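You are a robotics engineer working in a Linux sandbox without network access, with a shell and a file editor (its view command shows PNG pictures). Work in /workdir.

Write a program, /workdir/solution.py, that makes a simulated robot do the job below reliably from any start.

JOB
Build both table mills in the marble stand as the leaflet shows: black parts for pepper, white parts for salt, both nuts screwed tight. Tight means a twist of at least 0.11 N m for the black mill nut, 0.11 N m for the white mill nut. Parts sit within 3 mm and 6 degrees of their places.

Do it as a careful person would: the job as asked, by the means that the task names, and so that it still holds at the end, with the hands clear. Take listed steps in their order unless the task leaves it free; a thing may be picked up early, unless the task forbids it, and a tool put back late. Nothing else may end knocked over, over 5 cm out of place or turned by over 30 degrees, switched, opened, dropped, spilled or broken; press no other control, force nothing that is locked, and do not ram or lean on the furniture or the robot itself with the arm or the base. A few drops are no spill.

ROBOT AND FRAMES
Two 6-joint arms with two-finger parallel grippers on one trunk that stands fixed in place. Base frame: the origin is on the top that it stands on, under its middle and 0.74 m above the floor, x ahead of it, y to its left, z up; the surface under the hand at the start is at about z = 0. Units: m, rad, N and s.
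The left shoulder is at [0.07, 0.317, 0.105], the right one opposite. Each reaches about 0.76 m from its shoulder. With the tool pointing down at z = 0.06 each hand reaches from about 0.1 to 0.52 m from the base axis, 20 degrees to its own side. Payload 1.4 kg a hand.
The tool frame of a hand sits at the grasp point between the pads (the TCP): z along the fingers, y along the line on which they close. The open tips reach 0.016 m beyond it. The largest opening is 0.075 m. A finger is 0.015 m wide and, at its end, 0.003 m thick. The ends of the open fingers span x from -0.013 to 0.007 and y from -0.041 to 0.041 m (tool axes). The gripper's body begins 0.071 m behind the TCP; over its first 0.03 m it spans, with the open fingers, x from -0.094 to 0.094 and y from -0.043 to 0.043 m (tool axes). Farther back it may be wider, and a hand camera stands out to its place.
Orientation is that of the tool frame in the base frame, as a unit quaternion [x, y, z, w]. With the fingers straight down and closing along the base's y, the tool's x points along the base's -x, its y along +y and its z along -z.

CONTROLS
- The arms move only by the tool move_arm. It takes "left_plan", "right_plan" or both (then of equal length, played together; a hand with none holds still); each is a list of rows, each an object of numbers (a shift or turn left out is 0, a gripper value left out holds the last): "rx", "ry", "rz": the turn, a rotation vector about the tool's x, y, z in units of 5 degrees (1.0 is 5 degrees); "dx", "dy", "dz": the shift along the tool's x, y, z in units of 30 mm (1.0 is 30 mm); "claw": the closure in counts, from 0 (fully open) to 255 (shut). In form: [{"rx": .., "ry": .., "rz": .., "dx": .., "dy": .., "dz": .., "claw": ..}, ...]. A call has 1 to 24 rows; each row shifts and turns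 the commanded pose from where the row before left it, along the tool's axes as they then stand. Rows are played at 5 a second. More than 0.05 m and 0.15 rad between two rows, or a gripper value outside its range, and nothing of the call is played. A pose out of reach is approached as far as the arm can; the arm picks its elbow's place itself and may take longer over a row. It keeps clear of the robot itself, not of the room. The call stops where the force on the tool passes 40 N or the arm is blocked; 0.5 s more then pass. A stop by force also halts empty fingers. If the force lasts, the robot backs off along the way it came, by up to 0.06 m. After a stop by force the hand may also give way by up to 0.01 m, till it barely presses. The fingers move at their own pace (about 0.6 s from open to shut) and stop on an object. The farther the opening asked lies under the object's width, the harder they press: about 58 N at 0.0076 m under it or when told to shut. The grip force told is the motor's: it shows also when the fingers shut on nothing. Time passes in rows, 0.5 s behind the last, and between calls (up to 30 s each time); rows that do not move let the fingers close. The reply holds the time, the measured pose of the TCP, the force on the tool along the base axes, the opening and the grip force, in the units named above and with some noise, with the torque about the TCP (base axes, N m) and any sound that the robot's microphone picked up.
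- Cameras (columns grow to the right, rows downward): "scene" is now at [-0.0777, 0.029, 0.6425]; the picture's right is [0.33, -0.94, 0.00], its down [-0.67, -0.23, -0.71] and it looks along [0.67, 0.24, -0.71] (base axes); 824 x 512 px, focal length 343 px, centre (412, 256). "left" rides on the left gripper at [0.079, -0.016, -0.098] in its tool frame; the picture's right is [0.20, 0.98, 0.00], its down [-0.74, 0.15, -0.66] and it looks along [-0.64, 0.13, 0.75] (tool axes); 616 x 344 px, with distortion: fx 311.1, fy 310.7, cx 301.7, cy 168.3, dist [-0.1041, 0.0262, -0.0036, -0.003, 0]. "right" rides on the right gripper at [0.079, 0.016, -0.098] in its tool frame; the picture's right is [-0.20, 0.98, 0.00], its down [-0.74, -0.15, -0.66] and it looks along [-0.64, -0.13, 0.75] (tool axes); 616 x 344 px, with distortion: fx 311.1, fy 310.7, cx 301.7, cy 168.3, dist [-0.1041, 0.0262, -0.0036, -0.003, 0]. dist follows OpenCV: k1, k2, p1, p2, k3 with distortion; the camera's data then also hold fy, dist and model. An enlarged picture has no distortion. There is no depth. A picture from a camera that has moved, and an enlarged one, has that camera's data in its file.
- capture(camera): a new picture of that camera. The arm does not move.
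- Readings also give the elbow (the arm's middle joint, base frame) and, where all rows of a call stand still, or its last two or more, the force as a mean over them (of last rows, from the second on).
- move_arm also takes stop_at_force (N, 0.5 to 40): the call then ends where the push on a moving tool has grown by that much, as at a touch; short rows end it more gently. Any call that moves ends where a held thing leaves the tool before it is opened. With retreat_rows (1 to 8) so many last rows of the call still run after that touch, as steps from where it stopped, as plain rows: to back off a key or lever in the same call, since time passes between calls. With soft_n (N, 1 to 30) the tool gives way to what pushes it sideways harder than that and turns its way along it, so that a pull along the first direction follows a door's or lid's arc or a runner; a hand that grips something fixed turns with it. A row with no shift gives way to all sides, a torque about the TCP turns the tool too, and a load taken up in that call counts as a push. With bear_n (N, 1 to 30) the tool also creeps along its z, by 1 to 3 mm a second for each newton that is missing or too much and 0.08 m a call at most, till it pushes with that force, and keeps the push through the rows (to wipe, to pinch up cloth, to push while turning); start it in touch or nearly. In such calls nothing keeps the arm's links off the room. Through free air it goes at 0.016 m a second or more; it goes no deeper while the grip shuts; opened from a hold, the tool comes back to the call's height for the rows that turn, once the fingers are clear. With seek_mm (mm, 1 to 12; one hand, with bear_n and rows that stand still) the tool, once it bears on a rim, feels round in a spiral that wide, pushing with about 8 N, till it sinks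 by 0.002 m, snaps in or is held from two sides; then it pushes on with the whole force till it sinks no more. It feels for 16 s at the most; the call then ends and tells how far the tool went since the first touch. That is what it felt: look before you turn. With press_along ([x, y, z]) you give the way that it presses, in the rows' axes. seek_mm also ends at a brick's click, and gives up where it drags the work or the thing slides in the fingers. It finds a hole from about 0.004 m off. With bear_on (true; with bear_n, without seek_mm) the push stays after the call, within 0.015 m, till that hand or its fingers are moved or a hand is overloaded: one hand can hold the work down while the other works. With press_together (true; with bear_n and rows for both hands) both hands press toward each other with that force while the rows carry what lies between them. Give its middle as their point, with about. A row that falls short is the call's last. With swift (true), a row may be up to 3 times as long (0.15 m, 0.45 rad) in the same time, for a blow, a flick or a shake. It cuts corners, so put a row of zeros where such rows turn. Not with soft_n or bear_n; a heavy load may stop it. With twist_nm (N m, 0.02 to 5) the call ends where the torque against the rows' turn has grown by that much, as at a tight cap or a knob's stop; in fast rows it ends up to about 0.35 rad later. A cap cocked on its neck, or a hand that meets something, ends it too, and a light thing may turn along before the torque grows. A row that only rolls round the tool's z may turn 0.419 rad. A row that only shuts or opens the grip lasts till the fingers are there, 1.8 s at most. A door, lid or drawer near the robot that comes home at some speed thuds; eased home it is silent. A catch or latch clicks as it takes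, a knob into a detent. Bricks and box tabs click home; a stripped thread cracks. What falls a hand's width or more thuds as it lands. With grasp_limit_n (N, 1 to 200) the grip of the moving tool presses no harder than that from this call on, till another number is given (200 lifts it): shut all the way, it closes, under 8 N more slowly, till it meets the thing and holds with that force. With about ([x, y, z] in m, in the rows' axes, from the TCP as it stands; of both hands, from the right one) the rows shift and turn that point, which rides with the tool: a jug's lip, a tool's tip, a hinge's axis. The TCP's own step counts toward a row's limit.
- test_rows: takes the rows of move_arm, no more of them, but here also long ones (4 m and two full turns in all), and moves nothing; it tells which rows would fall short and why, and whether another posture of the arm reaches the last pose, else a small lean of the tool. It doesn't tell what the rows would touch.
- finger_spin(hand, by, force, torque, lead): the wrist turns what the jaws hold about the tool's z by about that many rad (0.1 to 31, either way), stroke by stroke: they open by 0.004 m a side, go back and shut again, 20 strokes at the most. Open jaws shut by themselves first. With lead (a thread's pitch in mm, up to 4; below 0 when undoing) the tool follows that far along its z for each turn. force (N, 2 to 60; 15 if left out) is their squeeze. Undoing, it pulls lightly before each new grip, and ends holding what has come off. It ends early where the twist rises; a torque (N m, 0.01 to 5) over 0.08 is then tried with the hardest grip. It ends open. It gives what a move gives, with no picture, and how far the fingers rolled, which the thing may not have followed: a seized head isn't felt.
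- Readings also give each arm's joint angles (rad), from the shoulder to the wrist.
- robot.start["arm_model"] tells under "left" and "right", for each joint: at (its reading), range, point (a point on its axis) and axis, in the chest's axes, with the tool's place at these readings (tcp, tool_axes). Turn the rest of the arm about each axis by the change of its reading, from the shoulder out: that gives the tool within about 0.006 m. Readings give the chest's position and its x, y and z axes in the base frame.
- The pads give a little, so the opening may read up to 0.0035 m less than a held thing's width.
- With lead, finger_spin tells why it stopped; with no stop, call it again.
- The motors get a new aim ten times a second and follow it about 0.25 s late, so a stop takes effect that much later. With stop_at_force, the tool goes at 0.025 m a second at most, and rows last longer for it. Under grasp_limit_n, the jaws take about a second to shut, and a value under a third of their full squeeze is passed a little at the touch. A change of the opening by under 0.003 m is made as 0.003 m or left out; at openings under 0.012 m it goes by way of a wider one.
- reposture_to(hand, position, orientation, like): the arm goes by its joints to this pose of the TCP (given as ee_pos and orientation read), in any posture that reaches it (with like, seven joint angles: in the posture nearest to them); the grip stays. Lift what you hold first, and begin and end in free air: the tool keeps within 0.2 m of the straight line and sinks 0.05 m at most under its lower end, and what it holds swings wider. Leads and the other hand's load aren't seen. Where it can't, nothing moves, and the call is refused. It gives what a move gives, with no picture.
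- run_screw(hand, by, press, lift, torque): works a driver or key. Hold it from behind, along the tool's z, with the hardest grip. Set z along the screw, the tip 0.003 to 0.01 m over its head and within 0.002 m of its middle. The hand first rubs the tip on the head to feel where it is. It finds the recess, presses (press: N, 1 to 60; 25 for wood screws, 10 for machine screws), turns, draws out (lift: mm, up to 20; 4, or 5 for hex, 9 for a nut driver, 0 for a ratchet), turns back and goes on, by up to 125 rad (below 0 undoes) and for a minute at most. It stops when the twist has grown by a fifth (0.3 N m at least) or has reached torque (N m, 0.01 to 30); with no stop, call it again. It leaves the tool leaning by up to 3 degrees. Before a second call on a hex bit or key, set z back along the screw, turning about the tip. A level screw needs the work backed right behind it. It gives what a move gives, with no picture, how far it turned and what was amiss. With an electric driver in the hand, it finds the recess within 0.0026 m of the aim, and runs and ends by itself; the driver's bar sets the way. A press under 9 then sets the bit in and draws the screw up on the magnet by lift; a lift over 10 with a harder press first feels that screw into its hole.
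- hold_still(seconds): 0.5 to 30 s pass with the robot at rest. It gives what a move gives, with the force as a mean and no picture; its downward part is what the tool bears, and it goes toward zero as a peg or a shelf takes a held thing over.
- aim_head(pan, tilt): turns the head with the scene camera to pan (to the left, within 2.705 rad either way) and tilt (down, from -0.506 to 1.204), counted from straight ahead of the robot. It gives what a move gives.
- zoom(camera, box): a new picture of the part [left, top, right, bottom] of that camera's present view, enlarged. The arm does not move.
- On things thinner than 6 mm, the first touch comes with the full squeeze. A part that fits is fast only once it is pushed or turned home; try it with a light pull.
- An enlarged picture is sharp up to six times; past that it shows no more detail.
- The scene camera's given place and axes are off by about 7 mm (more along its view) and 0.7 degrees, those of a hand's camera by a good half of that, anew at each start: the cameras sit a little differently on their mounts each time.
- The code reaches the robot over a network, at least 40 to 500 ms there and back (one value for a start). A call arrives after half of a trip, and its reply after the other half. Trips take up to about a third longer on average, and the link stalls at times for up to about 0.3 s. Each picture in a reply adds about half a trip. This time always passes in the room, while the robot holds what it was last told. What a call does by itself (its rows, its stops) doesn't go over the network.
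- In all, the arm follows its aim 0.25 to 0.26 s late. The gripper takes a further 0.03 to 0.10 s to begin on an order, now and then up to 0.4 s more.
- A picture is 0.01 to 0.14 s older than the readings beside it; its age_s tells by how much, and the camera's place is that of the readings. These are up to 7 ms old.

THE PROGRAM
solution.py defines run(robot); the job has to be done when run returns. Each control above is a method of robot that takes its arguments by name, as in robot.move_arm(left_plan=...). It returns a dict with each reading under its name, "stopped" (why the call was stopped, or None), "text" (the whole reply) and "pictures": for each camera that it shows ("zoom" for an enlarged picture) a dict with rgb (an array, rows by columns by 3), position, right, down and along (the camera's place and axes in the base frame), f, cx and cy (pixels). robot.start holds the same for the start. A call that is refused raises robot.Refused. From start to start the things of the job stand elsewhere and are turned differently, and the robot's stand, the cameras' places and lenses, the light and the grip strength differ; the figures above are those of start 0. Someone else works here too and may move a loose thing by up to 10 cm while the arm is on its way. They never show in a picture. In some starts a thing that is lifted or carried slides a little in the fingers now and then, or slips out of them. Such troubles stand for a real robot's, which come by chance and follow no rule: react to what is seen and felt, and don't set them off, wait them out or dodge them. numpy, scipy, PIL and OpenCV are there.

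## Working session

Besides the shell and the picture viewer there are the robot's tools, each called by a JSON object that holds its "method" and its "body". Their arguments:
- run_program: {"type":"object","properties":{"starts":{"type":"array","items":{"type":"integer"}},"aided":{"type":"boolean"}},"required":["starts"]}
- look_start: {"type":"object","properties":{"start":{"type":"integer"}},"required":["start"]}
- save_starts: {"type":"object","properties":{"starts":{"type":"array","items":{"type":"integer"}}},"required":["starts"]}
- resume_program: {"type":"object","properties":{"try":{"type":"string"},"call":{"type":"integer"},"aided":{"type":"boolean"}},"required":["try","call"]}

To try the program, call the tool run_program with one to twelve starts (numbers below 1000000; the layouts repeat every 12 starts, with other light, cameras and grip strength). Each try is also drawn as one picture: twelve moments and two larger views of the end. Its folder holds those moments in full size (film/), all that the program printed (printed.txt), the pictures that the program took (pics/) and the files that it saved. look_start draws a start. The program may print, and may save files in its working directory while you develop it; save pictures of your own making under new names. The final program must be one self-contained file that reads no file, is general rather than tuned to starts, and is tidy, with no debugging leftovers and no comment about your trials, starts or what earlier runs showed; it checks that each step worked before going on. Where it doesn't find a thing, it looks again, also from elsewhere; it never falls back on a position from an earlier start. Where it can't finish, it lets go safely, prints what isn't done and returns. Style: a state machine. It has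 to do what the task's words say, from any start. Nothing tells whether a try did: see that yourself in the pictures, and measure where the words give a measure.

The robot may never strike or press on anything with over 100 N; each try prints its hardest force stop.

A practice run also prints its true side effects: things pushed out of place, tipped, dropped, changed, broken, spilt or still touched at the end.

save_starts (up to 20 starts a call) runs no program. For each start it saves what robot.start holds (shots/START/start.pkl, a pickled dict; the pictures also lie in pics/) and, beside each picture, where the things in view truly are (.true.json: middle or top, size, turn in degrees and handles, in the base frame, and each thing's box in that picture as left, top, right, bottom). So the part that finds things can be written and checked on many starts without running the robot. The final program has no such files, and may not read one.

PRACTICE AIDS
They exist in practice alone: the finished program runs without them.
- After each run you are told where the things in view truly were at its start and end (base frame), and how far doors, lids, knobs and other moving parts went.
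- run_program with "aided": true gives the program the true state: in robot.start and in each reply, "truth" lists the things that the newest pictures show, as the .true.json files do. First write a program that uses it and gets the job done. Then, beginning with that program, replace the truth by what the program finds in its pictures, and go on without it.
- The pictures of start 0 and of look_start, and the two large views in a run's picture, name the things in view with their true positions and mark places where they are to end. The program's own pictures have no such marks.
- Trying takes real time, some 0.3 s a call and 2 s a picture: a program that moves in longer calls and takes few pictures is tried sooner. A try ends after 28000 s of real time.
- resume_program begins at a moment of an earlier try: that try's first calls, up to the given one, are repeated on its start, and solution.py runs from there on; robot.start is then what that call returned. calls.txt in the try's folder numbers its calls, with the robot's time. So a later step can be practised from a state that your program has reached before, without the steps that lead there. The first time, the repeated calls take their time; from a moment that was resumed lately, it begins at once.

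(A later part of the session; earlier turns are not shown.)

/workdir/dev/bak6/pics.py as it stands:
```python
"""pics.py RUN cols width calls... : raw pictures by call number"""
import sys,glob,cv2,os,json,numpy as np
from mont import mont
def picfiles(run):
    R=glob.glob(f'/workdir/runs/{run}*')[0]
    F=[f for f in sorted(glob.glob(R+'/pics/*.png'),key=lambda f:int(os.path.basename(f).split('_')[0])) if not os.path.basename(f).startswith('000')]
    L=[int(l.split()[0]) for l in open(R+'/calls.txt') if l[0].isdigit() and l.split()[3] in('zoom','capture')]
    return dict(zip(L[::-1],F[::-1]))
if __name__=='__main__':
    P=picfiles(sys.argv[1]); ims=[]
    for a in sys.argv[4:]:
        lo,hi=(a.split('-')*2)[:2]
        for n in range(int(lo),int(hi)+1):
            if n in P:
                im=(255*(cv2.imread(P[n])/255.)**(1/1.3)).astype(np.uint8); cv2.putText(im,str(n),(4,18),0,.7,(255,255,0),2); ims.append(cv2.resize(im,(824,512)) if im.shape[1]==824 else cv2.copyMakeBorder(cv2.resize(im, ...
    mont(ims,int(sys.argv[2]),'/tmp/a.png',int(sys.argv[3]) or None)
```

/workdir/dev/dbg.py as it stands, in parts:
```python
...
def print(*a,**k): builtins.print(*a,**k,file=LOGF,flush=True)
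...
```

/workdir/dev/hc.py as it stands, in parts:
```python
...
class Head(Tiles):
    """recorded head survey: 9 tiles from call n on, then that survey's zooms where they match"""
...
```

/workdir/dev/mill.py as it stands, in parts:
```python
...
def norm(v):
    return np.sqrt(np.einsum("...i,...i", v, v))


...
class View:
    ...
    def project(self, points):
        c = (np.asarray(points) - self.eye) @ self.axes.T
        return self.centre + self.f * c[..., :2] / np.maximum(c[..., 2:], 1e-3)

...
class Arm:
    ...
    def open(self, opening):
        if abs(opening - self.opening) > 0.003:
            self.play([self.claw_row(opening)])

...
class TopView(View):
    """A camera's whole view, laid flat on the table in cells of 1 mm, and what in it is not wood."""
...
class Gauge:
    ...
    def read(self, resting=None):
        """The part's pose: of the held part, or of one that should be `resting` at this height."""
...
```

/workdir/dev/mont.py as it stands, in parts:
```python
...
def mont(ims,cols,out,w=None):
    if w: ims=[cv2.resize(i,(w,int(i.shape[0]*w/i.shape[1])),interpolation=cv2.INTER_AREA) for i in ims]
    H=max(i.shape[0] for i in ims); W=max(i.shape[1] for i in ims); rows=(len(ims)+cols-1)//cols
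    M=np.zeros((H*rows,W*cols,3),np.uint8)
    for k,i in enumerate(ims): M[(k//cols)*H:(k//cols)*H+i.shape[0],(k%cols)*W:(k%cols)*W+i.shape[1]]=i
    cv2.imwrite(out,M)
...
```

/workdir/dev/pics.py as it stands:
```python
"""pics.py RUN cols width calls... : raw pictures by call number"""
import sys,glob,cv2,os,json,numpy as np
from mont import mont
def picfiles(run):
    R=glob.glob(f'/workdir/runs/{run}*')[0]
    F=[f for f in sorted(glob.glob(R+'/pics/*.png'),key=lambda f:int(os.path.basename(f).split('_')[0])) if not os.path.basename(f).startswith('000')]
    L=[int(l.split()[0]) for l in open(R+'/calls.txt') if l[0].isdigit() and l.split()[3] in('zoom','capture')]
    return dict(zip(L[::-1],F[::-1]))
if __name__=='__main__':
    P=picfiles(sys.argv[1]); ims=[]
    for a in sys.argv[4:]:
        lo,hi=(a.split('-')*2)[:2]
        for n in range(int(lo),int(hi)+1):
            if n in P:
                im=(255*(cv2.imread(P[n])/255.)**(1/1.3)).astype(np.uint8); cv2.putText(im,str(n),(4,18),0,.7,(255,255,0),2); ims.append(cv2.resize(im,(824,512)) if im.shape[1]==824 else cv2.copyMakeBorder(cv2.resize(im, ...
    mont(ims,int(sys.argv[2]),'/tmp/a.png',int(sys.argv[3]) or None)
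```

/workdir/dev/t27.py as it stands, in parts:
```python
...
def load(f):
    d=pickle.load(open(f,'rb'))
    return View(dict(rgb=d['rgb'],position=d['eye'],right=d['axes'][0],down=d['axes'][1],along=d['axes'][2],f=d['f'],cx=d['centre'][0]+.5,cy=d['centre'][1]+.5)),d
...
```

```bash
cd /workdir/dev; cat p3_arm.py
```

```text
# ---------------------------------------------------------------------------------- the robot

TIPS = vec(-0.002, 0.0, 0.016)      # the point between the fingertips, in the tool's frame
WIDEST = 0.075


def pointing(yaw, lean, side=0.0):
    """Tool axes that point down, lean by `lean` toward the bearing `yaw` and by `side` to its left; takes arrays too."""
    yaw, lean, side = np.broadcast_arrays(yaw, lean, side)
    turns = Rotation.from_euler("yxz", np.c_[-lean.ravel(), side.ravel(), yaw.ravel()]).as_matrix()
    return (turns * vec(-1, 1, -1)).reshape(yaw.shape + (3, 3))


def tips_at(point, R):
    return Pose(point - R @ TIPS, R)


class Chain:
    """An arm's kinematics, for arrays of postures: azimuth, shoulder, elbow, pitch, yaw and roll."""

    UPPER, FORE, FORE_BEND, WRIST = 0.264, 0.2522, 0.2402, 0.074
    TOOL = vec(0.044, 0.0, 0.1663)
    LOW = vec(-2.5, -1.536, 0.25, -1.536, -1.536, -2.06)
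    HIGH = vec(2.5, 2.06, 3.054, 1.536, 1.536, 2.06)

    def __init__(self, side):
        self.side, self.base = side, vec(0.06, 0.3 * side, 0.0)

    def links(self, q):
        """The tool's place and axes, the joints' places and the direction of the yaw joint."""
        q = np.moveaxis(np.asarray(q), -1, 0)[..., None]
        ahead = np.cos(q[0]) * vec(1, 0, 0) + np.sin(q[0]) * vec(0, 1, 0)

        def tilted(angle):
            return ahead * np.sin(angle) + UP * np.cos(angle)

        shoulder = self.base + 0.02 * ahead + 0.105 * UP
        elbow = shoulder + self.UPPER * tilted(q[1])
        knuckle = elbow + self.FORE * tilted(q[1] + q[2] - self.FORE_BEND)
        link, pin = tilted(q[1] + q[2] + q[3]), tilted(q[1] + q[2] + q[3] - np.pi / 2)
        wrist = knuckle + self.WRIST * link
        z = link * np.cos(q[4]) + np.cross(UP, ahead) * np.sin(q[4])
        x = -pin * np.cos(q[5]) - np.cross(z, pin) * np.sin(q[5])
        R = np.stack([x, np.cross(z, x), z], axis=-1)
        return wrist + R @ self.TOOL, R, (shoulder, elbow, knuckle, wrist), pin

    def solve(self, p, R):
        """The postures for these tool poses, and how far (rad) each lies inside the arm's limits."""
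        wrist = p - R @ self.TOOL - self.base
        azimuth, out = bearing(wrist), norm(wrist[..., :2])
        ahead = unit(wrist * vec(1, 1, 0))
        x, z = R[..., 0], R[..., 2]
        tilt = np.arctan2(np.sum(z * ahead, axis=-1), z[..., 2]) % (2 * np.pi)
        yaw = np.arcsin(np.clip(np.sum(z * np.cross(UP, ahead), axis=-1), -1, 1))
        pin = UP * np.sin(tilt)[..., None] - ahead * np.cos(tilt)[..., None]
        roll = np.arctan2(-np.sum(x * np.cross(z, pin), axis=-1), -np.sum(x * pin, axis=-1))
        u, v = out - 0.02 - self.WRIST * np.sin(tilt), wrist[..., 2] - 0.105 - self.WRIST * np.cos(tilt)
        bend = np.arccos(np.clip((u * u + v * v - self.UPPER ** 2 - self.FORE ** 2) / (2 * self.UPPER * self.FORE), -1, 1))
        shoulder = np.arctan2(u, v) - np.arctan2(self.FORE * np.sin(bend), self.UPPER + self.FORE * np.cos(bend))
        elbow = bend + self.FORE_BEND
        q = np.stack([azimuth, shoulder, elbow, tilt - shoulder - elbow, yaw, roll], axis=-1)
        return q, np.minimum(np.minimum(q - self.LOW, self.HIGH - q).min(axis=-1), 4 * (out - 0.05))

    def hand_balls(self, opening):
        """Balls (x, y, z, radius) in the tool's frame that fill the hand; the first 16 are the fingers' ends."""
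        finger = [(0, 2, 12, 5), (2, 4, 1, 7), (-12, 3, 0, 8), (0, 7, -15, 10), (-18, 6, -15, 10), (-33, 4, -17, 8),
                  (-4, 13, -35, 15), (-28, 11, -35, 14), (-52, 8, -38, 12), (-4, 15, -55, 17), (-30, 14, -55, 17),
                  (-56, 10, -55, 16), (-81, 6, -57, 14)]
        balls = [(x, side * (opening / MM / 2 + y), z, r) for x, y, z, r in finger for side in (-1, 1)]
        balls += [(x, y, -72, 18) for x in (-80, -55, -30, -4) for y in (-30, 0, 30)]
        balls += [(-44, 0, z, 31) for z in (-100, -130, -160)]
        balls += [(28, 0, -90, 15), (55, -8 * self.side, -95, 15), (86, -18 * self.side, -106, 22)]
        return np.array(balls) * MM

    def balls(self, q, carried):
        """Centres and radii of balls that fill the arm: those `carried` in the tool's frame, then the links'."""
        p, R, (shoulder, elbow, knuckle, wrist), pin = self.links(q)
        links = [(wrist + 0.04 * pin, 0.037), (wrist + 0.072 * pin, 0.037), (knuckle, 0.048), (elbow, 0.055)]
        links += [(elbow + (knuckle - elbow) * t, 0.048) for t in (0.25, 0.5, 0.75)]
        links += [(shoulder + (elbow - shoulder) * t, 0.042) for t in (0.75, 0.5, 0.25)] + [(shoulder, 0.055)]
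        centres = np.concatenate([p[..., None, :] + carried[:, :3] @ np.swapaxes(R, -1, -2),
                                  np.stack([centre for centre, _ in links], axis=-2)], axis=-2)
        return centres, np.r_[carried[:, 3], [radius for _, radius in links]]


class Link:
    """The calls to the robot, and its latest readings."""

    def __init__(self, robot):
        self.robot, self.readings = robot, dict(robot.start)

    def call(self, control, **arguments):
        try:
            reply = getattr(self.robot, control)(**arguments)
        except self.robot.Refused as refusal:
            raise Trouble(f"{control} was refused: {refusal}") from None
        self.readings.update(reply)
        return reply


class Camera:
    """Takes enlarged pictures of chosen spots. `error` is where, by its given place, it sees the base frame."""

    def __init__(self, link, name):
        self.link, self.name, self.error = link, name, ORIGIN
        self.whole = View(link.call("capture", camera=name)["pictures"][name])

    def nominal(self, points):
        """Where these points would have to be for the first picture to show them as the next one will."""
        return self.error.point(points)

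    def mounting_error(self):
        return np.zeros(3)

    def enlarge(self, pixel, times):
        half = self.whole.size / (2 * np.clip(times, 1.0, 6.0))
        middle = np.clip(pixel, half, self.whole.size - half)
        box = [float(v) for v in (*(middle - half), *(middle + half))]
        view = View(self.link.call("zoom", camera=self.name, box=box)["pictures"]["zoom"])
        view.eye, view.axes = self.error.local(view.eye + self.mounting_error()), view.axes @ self.error.R
        return view

    def look(self, points, border):
        """A picture that holds these points and `border` (m) around them."""
        points = self.nominal(np.atleast_2d(points))
        pixels = self.whole.project(points)
        pad = border * self.whole.f / max(self.whole.depth(points).min(), 0.03)
        low, high = pixels.min(axis=0) - pad, pixels.max(axis=0) + pad
        return self.enlarge((low + high) / 2, (self.whole.size / (high - low)).min())


class HeadCamera(Camera):
    """Looks down on the whole table; the plates under the arms show how far off its given place is."""

    def __init__(self, link):
        link.call("aim_head", pan=0.15, tilt=1.0)
        super().__init__(link, "scene")
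        view = self.look(PLATES.corners, 0.03)
        fit = Fit(view, PLATES, ORIGIN, 0.015, vec(0.03, 0.012, 0.025), pivot=view.eye[2]).run(6)
        if fit.score > 0.5:
            self.error = fit.pose


class HandCamera(Camera):
    """Its pictures are placed by the arm's readings and by `shift`, its measured offset on the mount."""

    def __init__(self, arm):
        super().__init__(arm.link, arm.name)
        self.arm, self.first_pose, self.shift, self.trust = arm, arm.pose, np.zeros(3), 0.6
        self.place = arm.pose.local(self.whole.eye)
        self.sight = unit(self.whole.axes[2] - 0.2 * self.whole.axes[1]) @ arm.pose.R

    def nominal(self, points):
        return self.first_pose.point(self.arm.pose.local(super().nominal(points)) - self.shift)

    def mounting_error(self):
        return self.arm.pose.R @ self.shift

    def frames(self, local):
        """Whether points, given in the tool's frame, show in the picture beyond the fingers."""
        pixels = self.whole.project(self.first_pose.point(local))
        return self.whole.holds(pixels, 30) & (pixels[..., 1] < 0.6 * self.whole.size[1])

    def with_bearings(self, landmarks, screens):
        """A copy, good while the arm stands, whose error is measured by known (shape, pose) pairs if they show."""
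        view = self.enlarge(self.whole.size / 2, 1.0)
        middle = Pose(view.on_plane(view.size * (0.5, 0.35)))
        fit = rough_fit(view, Group([(shape, middle.inverse() * pose) for shape, pose in landmarks]), middle, screens)
        camera = copy.copy(self)
        camera.error = fit.pose * middle.inverse() if fit.score > 0.55 else ORIGIN
        return camera

    def true_up(self):
        """Measures the camera's offset by where it sees its own fingertips; the clearest measurement holds."""
        pose = self.arm.pose
        fit = Fit(self.look(pose.point(vec(0, 0, -0.005)), 0.045), fingertips(self.arm.opening), pose, 0.005, 0.005).run(2)
        if fit.score > self.trust:
            self.trust, self.shift = fit.score, self.shift - pose.local(fit.pose.p)


class Arm:
    """Moves one arm through poses that are given as the readings give them."""

    STEP, TURN = 0.035, 0.13

    def __init__(self, link, name, side):
        self.link, self.name, self.chain = link, name, Chain(side)
        self.camera = HandCamera(self)
        self.load = None        # the Thing in the fingers
        self.grip = self.first_grip = None      # its pose in the tool's frame: now, and as it was taken

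    def reading(self, what):
        return np.array(self.link.readings[f"{self.name}_{what}"], float)

    @property
    def pose(self):
        return Pose(self.reading("ee_pos"), Rotation.from_quat(self.reading("orientation")).as_matrix())

    @property
    def opening(self):
        return float(self.reading("gripper_width"))

    @property
    def posture(self):
        return self.chain.solve(self.pose.p, self.pose.R)[0]

    def body(self, shrink=1.0):
        """The arm as it stands, as a (shape, pose) pair."""
        centres, radii = self.chain.balls(self.posture, self.chain.hand_balls(self.opening))
        return Balls(centres, radii * shrink), ORIGIN

    def fingers(self):
        """The fingers as they stand, as (shape, pose) pairs."""
        pose = self.pose
        return [(block, pose * Pose((0, side * self.opening / 2, 0))) for side in (-1, 1) for block in FINGERS[side]]

    def screens(self, camera):
        """The arm as far as it may hide things from this camera."""
        if camera is not self.camera:
            return [self.body(0.85)]
        centres, radii = self.chain.balls(self.posture, np.zeros((0, 4)))
        return self.fingers() + [(PALM, self.pose), (Balls(centres, 0.85 * radii), ORIGIN)]

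    @staticmethod
    def rows(poses):
        rows = []
        for a, b in zip(poses, poses[1:]):
            step = np.r_[a.local(b.p) / 0.03, rotvec_of(a.R.T @ b.R) / np.radians(5)]
            rows.append(dict(zip(("dx", "dy", "dz", "rx", "ry", "rz"), map(float, step))))
        return rows

    @staticmethod
    def claw_row(opening):
        return {"claw": float(np.clip(255 * (1 - opening / WIDEST), 0, 255))}

    def play(self, rows, **options):
        """Plays rows. Tells whether a stop that was asked for ended them; any other stop is a Trouble."""
        options = {name: value for name, value in options.items() if value is not None}
        for first in range(0, len(rows), 24):
            stopped = self.link.call("move_arm", **{f"{self.name}_plan": rows[first:first + 24]}, **options)["stopped"]
            if stopped and "asked" not in stopped:
                raise Trouble(f"the {self.name} arm {stopped.split(';')[0]}")
            if stopped:
                return True
        return False

    def reaches(self, poses):
        """Whether the robot, which keeps clear of its body by rules of its own, would take the tool through these poses."""
        first = self.chain.solve(poses[0].p, poses[0].R)[0]
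        lead = [Pose(*self.chain.links(q)[:2]) for q in np.linspace(self.posture, first, 6, endpoint=False)]
        short = re.search(r"short: row ([\d, ]+)", self.link.call("test_rows", **{f"{self.name}_plan": self.rows(lead + poses)})["text"])
        return not short or max(map(int, re.findall(r"\d+", short.group(1)))) < len(lead)

    def line(self, start, goal, step, turn):
        swing = rotvec_of(goal.R @ start.R.T)
        count = int(max(norm(goal.p - start.p) / step, norm(swing) / turn)) + 1
        return [Pose(start.p + (goal.p - start.p) * t, rot(swing * t) @ start.R) for t in np.linspace(0, 1, count + 1)]

    def slide(self, goal, step=0.015, **options):
        """Moves in a straight line; tells whether a touch stopped it."""
        return self.play(self.rows(self.line(self.pose, goal, step, 0.1)), **options)

    def settle(self, goal, tolerance=1.0 * MM):
        """Moves in a straight line, and again for what the soft joints left over."""
        for _ in range(3):
            self.slide(goal)
            if norm(self.pose.p - goal.p) < tolerance:
                break
        if norm(self.pose.p - goal.p) > 0.008:
            raise Trouble(f"the {self.name} arm fell short of its goal")

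    def sweep(self, postures):
        """Moves evenly from posture to posture, slowly at the ends."""
        poses = [Pose(*self.chain.links(postures[0])[:2])]
        for a, b in zip(postures, postures[1:]):
            p, R = self.chain.links(np.linspace(a, b, 200))[:2]
            turns = Rotation.from_matrix(R[1:] @ np.swapaxes(R[:-1], 1, 2)).magnitude()
            effort = np.r_[0, np.cumsum(np.maximum(norm(np.diff(p, axis=0)) / self.STEP, turns / self.TURN))]
            marks = np.linspace(0, effort[-1], int(effort[-1]) + 2)
            marks = np.sort(np.r_[marks[1:], 0.3 * marks[1], marks[-1] - 0.3 * marks[1]])
            for t in np.interp(marks, effort, np.linspace(0, 1, 200)):
                poses.append(Pose(*self.chain.links(a + (b - a) * t)[:2]))
        self.play(self.rows(poses))

    def open(self, opening):
        if abs(opening - self.opening) > 0.003:
            self.play([self.claw_row(opening)])

    @staticmethod
    def centred(grip, shape):
        """A part's pose in the tool's frame, drawn to the middle between the fingers."""
        held = grip.on_axis(np.clip(grip.local(TIPS)[2], 0, shape.height))
        return grip.turned(turn_onto(grip.axis, grip.axis * vec(1, 0, 1)), held).shifted(vec(0, -held[1], 0))

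    def take(self, thing, pose, force):
        """Shuts the fingers on a part that was seen at this pose."""
        grip = self.centred(self.pose.inverse() * pose, thing.shape)
        self.play([self.claw_row(0.0)], grasp_limit_n=force)
        self.load, self.grip, self.first_grip = thing, grip, grip
        if not self.holding():
            self.let_go()
            raise Trouble(f"the {self.name} hand got no hold of the {thing}")

    def review_grip(self, screens=()):
        """Fits the held part, which may have slid or turned between the fingers but cannot have moved through them."""
        shape, across, screens = self.load.shape, self.pose.R[:, 1], self.fingers() + list(screens)

        def fitted(view, grip, slide, turn):
            guess = self.pose * self.centred(grip, shape)
            return Fit(view, shape, guess, lopsided(across, 0.0008, slide), lopsided(across, turn, 0.015), screens).run()

        corners = (self.pose * self.grip).point(shape.corners)
        fit = fitted(self.camera.look(corners, 0.008), self.grip, 0.0012, 0.025)
        others = [fitted(fit.view, self.first_grip, 0.004, 0.12)] if fit.score < 0.7 else []
        if max(one.score for one in [fit] + others) < 0.5:
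            view = self.camera.look(corners, 0.008 + shape.height / 2)
            others += [fitted(view, self.first_grip.turned(vec(0, turn, 0), TIPS), 0.005, 0.12) for turn in (-0.75, -0.5, -0.25, 0.25, 0.5, 0.75)]
        moved = [one for one in others if one.score > 0.55 and one.evidence > fit.evidence + 0.1]
        fit = max(moved, key=lambda one: one.evidence, default=fit)
        if fit.score < 0.42:
            return None
        self.grip = self.pose.inverse() * fit.pose
        return fit

    def holding(self):
        width = self.load.shape.width_at(self.first_grip.local(TIPS)[2])
        return max(width - 0.0085, 0.0015) < self.opening < width + 0.003

    def check_load(self):
        if self.load and not self.holding():
            raise Trouble(f"the {self.name} hand has lost its hold of the {self.load}")

    def let_go(self):
        self.open(self.load.opening)
        self.load = None
```

```bash
cd /workdir/dev; cat hc.py t20.py t28.py jl.sh; ls ../runs | tail -30; ls ../runs/030_start12* | head -20; df -h /workdir | tail -1
```

```text
"""offline hand-camera survey from recorded tiles"""
import sys,pickle,re,numpy as np,cv2,mill
from mill import *
from pics import picfiles
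from rep import picture
np.set_printoptions(precision=1,suppress=True,linewidth=170)
class Tiles:
    def __init__(o,pics):
        o.P=pics; o.n=0; V=[View(p) for p in pics]; o.k=round(len(pics)**.5); k=o.k
        o.M=np.vstack([np.hstack([pics[i*k+j]['rgb'] for i in range(k)]) for j in range(k)])
        o.whole=View(dict(pics[0],rgb=pics[0]['rgb'],f=pics[0]['f']/k,cx=pics[0]['cx']/k,cy=pics[0]['cy']/k))
    def nominal(o,p): return p
    look=Camera.look
    def enlarge(o,pixel,times):
        o.n+=1; half=o.whole.size/(2*np.clip(times,1,6)); m=np.clip(pixel,half,o.whole.size-half); l,t=(m-half)*o.k; z=np.clip(times,1,6)/o.k; p=o.P[0]
        A=np.float32([[z,0,-l*z+(z-1)/2],[0,z,-t*z+(z-1)/2]])
        return View(dict(p,rgb=cv2.warpAffine(o.M,A,tuple(o.whole.size.astype(int)),flags=cv2.INTER_CUBIC),f=p['f']*z,cx=(p['cx']-l)*z,cy=(p['cy']-t)*z))
def setup(run,snap,n,name='left'):
    P=picfiles(run); job=pickle.load(open(f'../runs/{run}/snap/{snap}.pkl','rb')); cam=Tiles([picture(P[n+k]) for k in range(4)])
    arm=getattr(job.crew,name); c=arm.camera
    R=cam.whole.axes.T@(c.whole.axes@c.first_pose.R); p=cam.whole.eye-R@c.place
    job.crew.link.readings.update({name+'_ee_pos':p,name+'_orientation':Rotation.from_matrix(R).as_quat(),name+'_gripper_width':.075})
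    return job,arm,cam
class Head(Tiles):
    """recorded head survey: 9 tiles from call n on, then that survey's zooms where they match"""
    def __init__(o,run,n,error):
        P=picfiles(run); Tiles.__init__(o,[picture(P[n+k]) for k in range(9)]); o.error=error; o.Z=[]; k=n+9
        while k in P: o.Z.append(picture(P[k])); k+=1
    nominal=HeadCamera.nominal
    def enlarge(o,pixel,times):
        v=Tiles.enlarge(o,pixel,times)
        for z in o.Z:
            if abs(z['f']/v.f-1)<.1 and norm((View(z).centre-(v.size-1)/2)/z['f']-(v.centre-(v.size-1)/2)/v.f)*v.f<25: v=View(z)
        v.eye,v.axes=o.error.local(v.eye),v.axes@o.error.R; return v
from hc import *
from mont import mont
import time
run,snap,n,t=sys.argv[1],int(sys.argv[2]),int(sys.argv[3]),at_height(eval(sys.argv[4]),0)
job=pickle.load(open(f'../runs/{run}/snap/{snap}.pkl','rb')); w=job.world; cam=Head(run,n,job.crew.head.error)
oj=Spot.judge; LOG=[]
def j(self,kind,fit):
    th=oj(self,kind,fit)
    if norm((th.middle-t)[:2])<.06: LOG.append((th.score,f"{kind} {fit.score:.2f} sh{fit.share:.2f} ax{fit.pose.axis} {th.middle*1000}",fit))
    return th
Spot.judge=j; t0=time.time()
top=TopView(cam,3); s=Survey(cam,top,w,[a.body(.85) for a in job.crew.arms],.01,lambda t:True)
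print([(z,round(float(sp.promise),2),(top.on_plane(sp.cell)-t)[:2]*1000) for z in(19,9,4) for sp in s.spots(z) if norm(top.on_plane(sp.cell)-t)<.08])
r=s.run(w.wanted()); LOG.sort(key=lambda e:-e[0]); print([(str(x),round(float(x.score),2),x.middle*1000) for x in r],time.time()-t0)
LOG.sort(key=lambda e:-e[2].score)
for a,b,_ in LOG[:5]: print(round(float(a),2),b)
im2=np.dstack([top.foreign*255,top.foreign*255,~s.free()*160]).astype(np.uint8); ims=[cv2.getRectSubPix(im2,(300,300),tuple(map(float,top.project(t))))]
for _,_,f in LOG[:2]:
    im=f.view.rgb[...,::-1].astype(np.uint8).copy()
    for p in f.view.project(f.edges(f.pose)[0]): cv2.circle(im,tuple(int(round(v)) for v in p),1,(0,255,0))
    ims.append(cv2.getRectSubPix(im,(300,300),tuple(map(float,f.view.project(f.pose.on_axis(f.shape.height/2))))))
mont(ims,3,'/tmp/a.png',None)
"""bearings of the hand camera, offline"""
from hc import *
from mont import mont
import json,glob,time
from pics import picfiles
def rebuild_room(run,job):
    P=picfiles(run); n=[k for k in sorted(P) if 'zoom' in P[k]]
    first=next(k for k in n if all(k+i in P for i in range(9)))
    for k in range(first,first+3):
        try:
            h=Head(run,k,job.crew.head.error)
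            if abs(h.P[0]['f']-h.P[8]['f'])<1 : break
        except Exception as e: pass
    job.world.room=find_room(TopView(h,3))
class HT(Tiles):
    error=ORIGIN
    take_bearings=HandCamera.take_bearings
    def nominal(o,p): return o.error.point(p)
    def enlarge(o,pixel,times):
        v=Tiles.enlarge(o,pixel,times); v.eye,v.axes=o.error.local(v.eye),v.axes@o.error.R; return v
Head.nominal=lambda o,p:o.error.point(p)
import hc; 
ims=[]; room=None
run='020_start2'
for n,t in((312,(.56,.514)),(334,(.56,.514)),(418,(.56,.514)),(469,(.56,.514)),(272,(.124,.354)),(368,(.124,.354)),(402,(.124,.354)),(508,(.124,.354))):
    job,arm,cam=setup(run,191,n); cam.__class__=HT; w=job.world
    for th in w.loose: th.rough=False; th.shunned=[]
    if room is None: rebuild_room(run,job); room=w.room
    w.room=room
    t0=time.time(); screens=arm.screens(arm.camera)+job.crew.right.screens(None)
    ok=cam.take_bearings(w.landmarks(),screens); f=cam.fit
    im=(255*(f.view.rgb[...,::-1]/255)**(1/1.4)).astype(np.uint8).copy()
    for pose,c in((f.guess,(0,0,255)),(f.pose,(0,255,0))):
        for p in f.view.project(f.edges(pose)[0]): cv2.circle(im,tuple(int(round(v)) for v in p),0,c)
    ims.append(im); t1=time.time()-t0
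    top=TopView(cam,2)
    s=Survey(cam,top,w,screens,.02 if ok else .06,lambda t:True); s.known=w.loose
    r=s.run(less(w.wanted(),w.loose))
    print(n,ok,round(f.score,2),round(f.share,2),round(t1,1),cam.error.point(at_height(t,0))*1000-at_height(t,0)*1000,np.degrees(rotvec_of(cam.error.R)),[(str(x),round(x.score,2),x.middle*1000) for x in r])
mont(ims,3,'/tmp/a.png',None)
#!/bin/sh
# jl.sh RUN [cols] [max]: recovery-related lines
grep -E "PICK|INJECT|UNMATCH|changes|recog|^[a-z_]+: |shove|in place|search |Error|END|does not|not done|refused" /workdir/runs/$1*/log.txt | sed 's/  */ /g; s/\[ /[/g; s/ \]/]/g; s/array//g; s/cpu[0-9]*//; s/ side -*0.0 / /' | awk '/^ search/{if(!s)printf " S"; printf " %s",$2; s=1; next}{if(s)print ""; s=0; print}' | cut -c1-${2:-150} | head -${3:-60}
018_start5
019_start1
019_start3
020_start2
020_start4
020_start6
020_start8
021_start11
021_start2
021_start7
021_start9
022_start9
023_start2
024_start2
025_start10
025_start2
025_start9
026_start9
027_start0
027_start1
027_start2
027_start6
028_start2
029_start0
030_start12
030_start15
030_start16
030_start17
030_start19
030_start20
calls.txt
film
film.png
log.txt
ov
pics
printed.txt
snap
solution.py
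/dev/vda        252G   28G   54G  35% /
```

```bash
cd /workdir/dev; cat pics.py rep.py mont.py; for s in 15 17 19 20; do echo == $s; sh jl.sh 030_start$s 170 28; done
```

```text
"""pics.py RUN cols width calls... : raw pictures by call number"""
import sys,glob,cv2,os,json,numpy as np
from mont import mont
def picfiles(run):
    R=glob.glob(f'/workdir/runs/{run}*')[0]
    F=[f for f in sorted(glob.glob(R+'/pics/*.png'),key=lambda f:int(os.path.basename(f).split('_')[0])) if not os.path.basename(f).startswith('000')]
    L=[int(l.split()[0]) for l in open(R+'/calls.txt') if l[0].isdigit() and l.split()[3] in('zoom','capture')]
    return dict(zip(L[::-1],F[::-1]))
if __name__=='__main__':
    P=picfiles(sys.argv[1]); ims=[]
    for a in sys.argv[4:]:
        lo,hi=(a.split('-')*2)[:2]
        for n in range(int(lo),int(hi)+1):
            if n in P:
                im=(255*(cv2.imread(P[n])/255.)**(1/1.3)).astype(np.uint8); cv2.putText(im,str(n),(4,18),0,.7,(255,255,0),2); ims.append(cv2.resize(im,(824,512)) if im.shape[1]==824 else cv2.copyMakeBorder(cv2.resize(im,(824,460)),0,52,0,0,0))
    mont(ims,int(sys.argv[2]),'/tmp/a.png',int(sys.argv[3]) or None)
import glob,json,os,cv2,numpy as np
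from mill import *
def picture(f):
    d=json.load(open(f[:-4]+'.json')); d['rgb']=cv2.imread(f)[:,:,::-1].copy(); return d
class Replay:
    """gives a run's pictures in order, from its first scene capture on"""
    class Refused(Exception): pass
    def __init__(o,run):
        F=sorted(glob.glob(f'/workdir/runs/{run}/pics/*.png'),key=lambda f:int(os.path.basename(f).split('_')[0]))
        i=[k for k,f in enumerate(F) if f.endswith('scene.png') and not os.path.basename(f).startswith('000')][0]
        o.F=F[i:]; o.start={}
    def aim_head(o,**k): return {}
    def capture(o,camera): return {'pictures':{camera:picture(o.F.pop(0))}}
    def zoom(o,camera,box): return {'pictures':{'zoom':picture(o.F.pop(0))}}
import sys,glob,cv2,numpy as np
def mont(ims,cols,out,w=None):
    if w: ims=[cv2.resize(i,(w,int(i.shape[0]*w/i.shape[1])),interpolation=cv2.INTER_AREA) for i in ims]
    H=max(i.shape[0] for i in ims); W=max(i.shape[1] for i in ims); rows=(len(ims)+cols-1)//cols
    M=np.zeros((H*rows,W*cols,3),np.uint8)
    for k,i in enumerate(ims): M[(k//cols)*H:(k//cols)*H+i.shape[0],(k%cols)*W:(k%cols)*W+i.shape[1]]=i
    cv2.imwrite(out,M)
if __name__=='__main__':
    mont([cv2.imread(f) for f in sys.argv[4:]],int(sys.argv[2]),sys.argv[1],int(sys.argv[3]) or None)
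== 15
[43 t16 ] PICK left black jar [405.9 23.5 74.] lean 0.5 open 0.075 hold 0.076
 recog 46 jar+1.0:0.67/0.74 jar+1.0:0.67/0.74 pale 0.32 det 0.28 off [-2.2 1.3 -1.4]
the jar of the pepper mill is in place
[90 t86 ] PICK left white jar [208.6 96.6 74.] lean 0.5 open 0.075 hold 0.076
 recog 93 jar+1.0:0.79/0.86 jar+1.0:0.78/0.86 pale 1.84 det 0.71 off [-0.3 1.8 -2.]
 INJECT 104 white jar row 6 at [228.9 121.1 161.9]
deliver: injected: the held thing left the tool
[142 t114 ] PICK right white jar [284.5 -14.7 28.] lying lean -0.37 open 0.075 hold 0.074
 recog 145 jar-0.1:0.70/0.74 jar-0.1:0.70/0.74 jar+0.0:0.56/0.59 jar+0.0:0.54/0.57 pale 1.75 det 1.77 off [-1.9 10.3 2.]
[194 t182 ] PICK left white jar [214. -3. 74.] lean 0.5 open 0.075 hold 0.076
 recog 197 jar+1.0:0.75/0.82 jar+1.0:0.75/0.82 pale 1.84 det 0.76 off [0.1 2.4 -1.]
 INJECT 212 white jar row 6 at [216.1 12.5 189.7]
deliver: injected: the held thing left the tool
[241 t225 ] PICK left white jar [208.3 0.2 74.] lean 0.5 open 0.075 hold 0.076
 recog 244 jar+1.0:0.76/0.83 jar+1.0:0.75/0.83 pale 1.82 det 0.75 off [-0.8 2.9 -0.5]
 INJECT 257 white jar row 12 at [205.1 12.6 189.3]
deliver: injected: the held thing left the tool
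[296 t265 ] PICK right white jar [158.8 113.1 28.] lying lean 0.19 open 0.075 hold 0.08
 recog 299 jar+0.0:0.73/0.76 jar+0.0:0.69/0.72 jar-0.1:0.55/0.56 jar+0.0:0.50/0.55 pale 1.59 det 1.56 off [-16.2 15. 3.7]
 changes 358 []
 UNMATCHED [('rock salt jar', ([355., -63., 26.]), 92)]
 S 369 378 384 393
[397 t403 ] PICK right white jar [357.3 -59.8 28.] lying lean 0.12 open 0.075 hold 0.079
 recog 400 jar+0.0:0.75/0.78 jar+0.0:0.75/0.78 jar+0.0:0.59/0.65 jar-0.0:0.58/0.63 pale 1.42 det 1.37 off [-2.8 8.7 -5.4]
 changes 452 []
 UNMATCHED [('rock salt jar', ([361., -28., 26.]), 92)]
 S 467
[471 t495 ] PICK right white jar [363.1 -30. 28.] lying lean 0.24 open 0.026 hold 0.141
== 17
[46 t14 ] PICK left black jar [390.9 25.8 74.] lean 0.5 open 0.075 hold 0.076
 recog 49 jar+1.0:0.73/0.81 jar+1.0:0.73/0.80 pale 0.35 det 0.36 off [-0.8 -6.4 6.2]
the jar of the pepper mill is in place
[93 t71 ] PICK left white jar [60.9 127.8 74.] lean 0.5 open 0.075 hold 0.076
 recog 96 jar+1.0:0.80/0.88 jar+1.0:0.80/0.88 pale 1.96 det 0.71 off [-10. -11.4 9.8]
 INJECT 111 white jar row 2 at [78.6 125.6 130.3]
deliver: injected: the held thing left the tool
[139 t99 ] PICK left white jar [80.7 143.4 74.] lean 0.5 open 0.075 hold 0.076
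 recog 142 jar+1.0:0.81/0.89 jar+1.0:0.80/0.88 pale 1.72 det 0.76 off [-9.2 -11.5 8.1]
 INJECT 153 white jar row 9 at [284.4 211.6 142.6]
deliver: injected: the held thing left the tool
 UNMATCHED [('rock salt jar', ([262., 68., 26.]), 92)]
check: the jar is not seen on the salt mill
[241 t185 ] PICK left white jar [264.1 67.4 28.] lying lean 0.08 open 0.026 hold 0.139
 recog 244 jar-0.0:0.60/0.63 jar-0.0:0.59/0.61 jar-0.0:0.37/0.36 jar-0.0:0.32/0.30 pale 1.61 det 0.88 off [-8.3 -5.9 2.]
[296 t228 ] PICK left white jar [275.7 1.9 74.] lean 0.5 open 0.075 hold 0.076
 recog 299 jar+1.0:0.77/0.84 jar+1.0:0.76/0.84 pale 1.69 det 0.61 off [-2.5 -7.5 7.8]
 INJECT 310 white jar row 6 at [301.9 154.2 142.8]
deliver: injected: the held thing left the tool
[344 t253 ] PICK left white jar [271.4 50.3 74.] lean 0.5 open 0.075 hold 0.076
 recog 347 jar+1.0:0.78/0.85 jar+1.0:0.77/0.85 pale 1.46 det 0.64 off [-1.7 -6.7 6.5]
the jar of the salt mill is in place
 if self.grasp.thing.kind==OPT.get('until'): raise RuntimeError('until')
RuntimeError: until
[396 t308 ] END
== 19
[48 t14 ] PICK right black jar [373.2 -311.9 74.] lean 0.5 open 0.075 hold 0.076
 recog 51 jar+1.0:0.72/0.79 jar+1.0:0.72/0.79 pale 0.33 det 0.17 off [6. 0.3 16.1]
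[105 t62 ] PICK left black jar [280.5 -112.9 74.] lean 0.5 open 0.075 hold 0.076
 recog 108 jar+1.0:0.74/0.82 jar+1.0:0.74/0.81 pale 0.29 det 0.48 off [4.1 14. -3.7]
 INJECT 121 black jar row 9 at [318.5 156. 149.8]
deliver: injected: the held thing left the tool
 changes 164 [('black jar', 0.57, ([331.7, -76.7, 28.]), ([0., -1., 0.]))]
[167 t104 ] PICK left black jar [331.7 -76.7 28.] lying lean 0.26 open 0.075 hold 0.08
 recog 170 jar-0.1:0.87/0.89 jar-0.0:0.70/0.71 jar-0.0:0.57/0.58 jar-0.1:0.59/0.60 pale 0.56 det 0.55 off [4.1 5.4 -8.6]
[232 t189 ] PICK right black jar [369.1 -59. 28.] lying lean 0.21 open 0.026 hold 0.14
 recog 235 jar+0.0:0.76/0.79 jar+0.0:0.75/0.79 jar-0.0:0.41/0.40 jar-0.1:0.39/0.38 pale 0.43 det 0.4 off [10.5 27.7 -1.6]
[238 t199 ] PICK right black jar [379.5 -31.4 28.] lying lean 0.27 open 0.026 hold 0.141
 recog 241 jar+0.0:0.76/0.79 jar+0.0:0.74/0.77 jar+0.0:0.38/0.36 jar+0.0:0.34/0.32 pale 0.44 det 0.38 off [-1.7 2.4 -3.6]
[297 t237 ] PICK left black jar [382.4 -108.8 74.] lean 0.5 open 0.075 hold 0.076
 recog 300 jar+1.0:0.76/0.83 jar+1.0:0.76/0.83 pale 0.32 det 0.38 off [2.4 12.3 -4.3]
 INJECT 315 black jar row 2 at [371. -88.4 136.6]
deliver: injected: the held thing left the tool
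[352 t279 ] PICK left black jar [379.6 -106.8 74.] lean 0.5 open 0.075 hold 0.076
 recog 355 jar+1.0:0.74/0.81 jar+1.0:0.73/0.80 pale 0.3 det 0.41 off [2.1 12.1 -4.2]
the jar of the pepper mill is in place
[406 t343 ] PICK left white jar [319. -202.5 74.] lean 0.54 open 0.075 hold 0.076
 recog 409 jar+1.0:0.77/0.85 jar+1.0:0.77/0.84 pale 1.94 det 1.03 off [3.8 11.4 -4.]
pick: the fingers did not get round the white jar
[451 t365 ] PICK left white jar [319. -202.5 74.] lean 0.65 open 0.075 hold 0.076
 recog 454 jar+1.0:0.83/0.91 jar+1.0:0.82/0.91 pale 1.82 det 0.79 off [8.7 13.6 0.3]
 INJECT 469 white jar row 3 at [338.9 -135. 147.8]
deliver: injected: the held thing left the tool
 changes 508 []
== 20
[53 t16 ] PICK left black jar [454.4 -8.7 74.] lean 0.5 open 0.075 hold 0.076
 recog 56 jar+1.0:0.78/0.86 jar+1.0:0.78/0.85 pale 0.44 det 0.44 off [0.2 -1.7 -0.2]
 INJECT 71 black jar row 1 at [451.1 7.9 122.1]
deliver: injected: the held thing left the tool
[112 t76 ] PICK left black jar [461.1 -2.1 74.] lean 0.5 open 0.075 hold 0.076
 recog 115 jar+1.0:0.77/0.85 jar+1.0:0.77/0.85 pale 0.39 det 0.4 off [0.3 -0.7 -0.5]
 INJECT 126 black jar row 8 at [466.1 238.5 138.3]
deliver: injected: the held thing left the tool
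 changes 167 []
 UNMATCHED [('peppercorn jar', ([474., 244., 49.]), 72)]
[170 t129 ] PICK left white jar [146.7 -13.4 74.] lean 0.5 open 0.075 hold 0.076
 recog 173 jar+1.0:0.79/0.87 jar+1.0:0.79/0.87 pale 1.62 det 0.99 off [-2.5 -1.1 -0.2]
 INJECT 188 white jar row 8 at [334.8 119.8 135.5]
deliver: injected: the held thing left the tool
 changes 233 []
 UNMATCHED [('peppercorn jar', ([474., 244., 49.]), 72), ('rock salt jar', ([394., 23., 26.]), 92)]
 S 245
[249 t248 ] PICK right white jar [393. 21.9 28.] lying lean -0.55 side 0.06 open 0.068 hold 0.039
 recog 252 jar-0.0:0.81/0.86 jar-0.0:0.81/0.85 jar-0.0:0.54/0.57 jar+0.1:0.46/0.49 pale 1.46 det 1.88 off [0.1 4.9 -2.4]
 changes 309 []
 UNMATCHED [('peppercorn jar', ([474., 244., 49.]), 72)]
[312 t285 ] PICK left white jar [195.9 -50.5 74.] lean 0.5 open 0.075 hold 0.076
 recog 315 jar+1.0:0.79/0.87 jar+1.0:0.79/0.87 pale 1.78 det 0.85 off [-2.8 -0.1 0.8]
the jar of the salt mill is in place
 S 375 385 395 403 412 421 431 439 447 458 467 475 483 491 502 510 519 527 533 542 549 560 568 579 588 598 605 612 619 629 639 646 652 661 672 680 687 696 704 704
search: a black jar is nowhere to be seen
 changes 744 []
 UNMATCHED [('peppercorn jar', ([474., 244., 49.]), 72)]
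```

```bash
cd /workdir/dev; cat > ds.py <<'E'
"""dataset of head surveys: list of (run, first tile call, next snapshot, lying truths)"""
import re,glob,os,json,pickle,numpy as np
from pics import picfiles
def surveys(run):
    P=picfiles(run); L=open(f'../runs/{run}/log.txt').read().split('\n'); snaps=sorted(int(os.path.basename(f)[:-4]) for f in glob.glob(f'../runs/{run}/snap/*.pkl'))
    calls={int(l.split()[0]):l for l in open(f'../runs/{run}/calls.txt') if l[0].isdigit()}
    out=[]
    for i,l in enumerate(L):
        m=re.match(r'\[(\d+) .*\] SURVEY',l)
        if not m: continue
        n=int(m.group(1))+1
        while n in calls and not all(k in P and 'scene' in calls[k] and 'zoom' in calls[k] for k in range(n,n+9)): n+=1
        S=[s for s in snaps if s>n]
        if n not in calls or not S: continue
        T=[]
        for l2 in L[i+1:i+8]:
            if 'UNMATCHED' in l2: T+=[(a,np.array([float(v) for v in b.split(',')])/1000,int(c)) for a,b,c in re.findall(r"\('([a-z ]+)', array\(\[([^\]]+)\]\), (\d+)\)",l2)]
            if 'SURVEY' in l2: break
        out.append((run,n,S[0],T))
    return out
if __name__=='__main__':
    for run in ['027_start0']+[f'030_start{s}' for s in(12,15,16,17,19,20)]:
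        for r in surveys(run):
            job=pickle.load(open(f'../runs/{run}/snap/{r[2]}.pkl','rb'))
            F=[(str(t),(t.middle*1000).round().tolist()) for t in job.world.loose if t.kind=='jar' and t.lying]
            if r[3] or F: print(r[:3],[(a[:4],(b*1000).round().tolist(),c) for a,b,c in r[3]],'found',F)
E
python ds.py; head -5 ../runs/030_start12/calls.txt
```

```text
1 0.1 s capture
2 0.3 s capture
3 3.3 s move_arm
4 5.1 s move_arm
5 5.3 s zoom
```

```bash
cd /workdir/dev; sed -i "s/all(k in P and 'scene' in calls\[k\] and 'zoom' in calls\[k\] for k in range(n,n+9))/all(k in P and 'zoom' in calls[k] and json.load(open(P[k][:-4]+'.json'))['position'][2]>.55 for k in range(n,n+9))/" ds.py; python ds.py
```

```text
('030_start12', 116, 153) [('pepp', [274.0, -28.0, 26.0], 92)] found []
('030_start12', 174, 214) [('pepp', [274.0, -28.0, 26.0], 92), ('rock', [227.0, 90.0, 26.0], 92)] found []
('030_start12', 249, 288) [('pepp', [274.0, -28.0, 26.0], 92), ('rock', [227.0, 90.0, 26.0], 92)] found []
('030_start12', 317, 357) [('pepp', [274.0, -28.0, 26.0], 92), ('rock', [227.0, 90.0, 26.0], 92)] found []
('030_start12', 398, 434) [('rock', [227.0, 90.0, 26.0], 92)] found []
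('030_start12', 459, 496) [('pepp', [83.0, 5.0, 26.0], 92), ('rock', [232.0, 108.0, 26.0], 92)] found []
('030_start12', 544, 577) [('pepp', [83.0, 4.0, 25.0], 92)] found []
('030_start15', 109, 140) [] found [('white jar', [284.0, -15.0, 28.0])]
('030_start15', 262, 294) [] found [('white jar', [159.0, 113.0, 28.0])]
('030_start15', 321, 359) [('rock', [355.0, -63.0, 26.0], 92)] found []
('030_start15', 421, 453) [('rock', [361.0, -28.0, 26.0], 92)] found []
('030_start16', 116, 150) [('pepp', [147.0, 159.0, 26.0], 92)] found []
('030_start16', 177, 211) [('pepp', [147.0, 159.0, 26.0], 92)] found []
('030_start16', 311, 342) [('pepp', [405.0, -104.0, 26.0], 92)] found []
('030_start16', 564, 586) [('pepp', [365.0, 483.0, 26.0], 92)] found []
('030_start16', 602, 631) [('pepp', [365.0, 483.0, 26.0], 92)] found []
('030_start17', 159, 186) [('rock', [262.0, 68.0, 26.0], 92)] found []
('030_start17', 201, 238) [] found [('white jar', [264.0, 67.0, 28.0])]
('030_start19', 126, 165) [] found [('black jar', [332.0, -77.0, 28.0])]
('030_start19', 192, 229) [] found [('black jar', [369.0, -59.0, 28.0])]
('030_start19', 474, 509) [('rock', [251.0, -127.0, 26.0], 92)] found []
('030_start19', 549, 582) [('rock', [251.0, -127.0, 26.0], 92)] found []
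('030_start19', 589, 624) [('rock', [251.0, -127.0, 26.0], 92)] found []
('030_start19', 658, 696) [('rock', [251.0, -130.0, 26.0], 92)] found []
('030_start19', 733, 799) [('rock', [299.0, -88.0, 76.0], 4), ('whit', [296.0, -297.0, 10.0], 0)] found []
('030_start19', 818, 854) [('rock', [369.0, -39.0, 26.0], 92)] found []
('030_start20', 131, 168) [('pepp', [474.0, 244.0, 49.0], 72)] found []
('030_start20', 193, 234) [('pepp', [474.0, 244.0, 49.0], 72), ('rock', [394.0, 23.0, 26.0], 92)] found []
('030_start20', 274, 310) [('pepp', [474.0, 244.0, 49.0], 72)] found []
('030_start20', 707, 745) [('pepp', [474.0, 244.0, 49.0], 72)] found []
```

```bash
cd /workdir/dev; cat > t36.py <<'E'
"""crops of lying jars in head surveys"""
from hc import *
from ds import surveys
from mont import mont
ims=[]; seen=[]
for run in [f'030_start{s}' for s in(12,15,16,17,19,20)]:
    for _,n,snap,T in surveys(run):
        job=pickle.load(open(f'../runs/{run}/snap/{snap}.pkl','rb'))
        T=[b for a,b,c in T if c>30]+[t.middle for t in job.world.loose if t.kind=='jar' and t.lying]
        T=[b for b in T if not any(r==run and norm(b-o)<.01 for r,o in seen)]
        if not T: continue
        cam=Head(run,n,job.crew.head.error); top=TopView(cam,3)
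        for b in T:
            seen.append((run,b)); c=tuple(map(float,top.project(b)))
            a=cv2.getRectSubPix(np.uint8(255*(top.rgb[...,::-1].clip(0,255)/255)**(1/1.3)),(220,220),c); f=cv2.getRectSubPix(np.uint8(top.foreign*255),(220,220),c)
            cv2.putText(a,f'{run[9:]} {n}',(2,12),0,.45,(255,255,0))
            ims.append(np.hstack([a,np.dstack([f]*3)]))
mont(ims,4,'/tmp/a.png',None)
E
python t36.py
```

```text
(no output)
```

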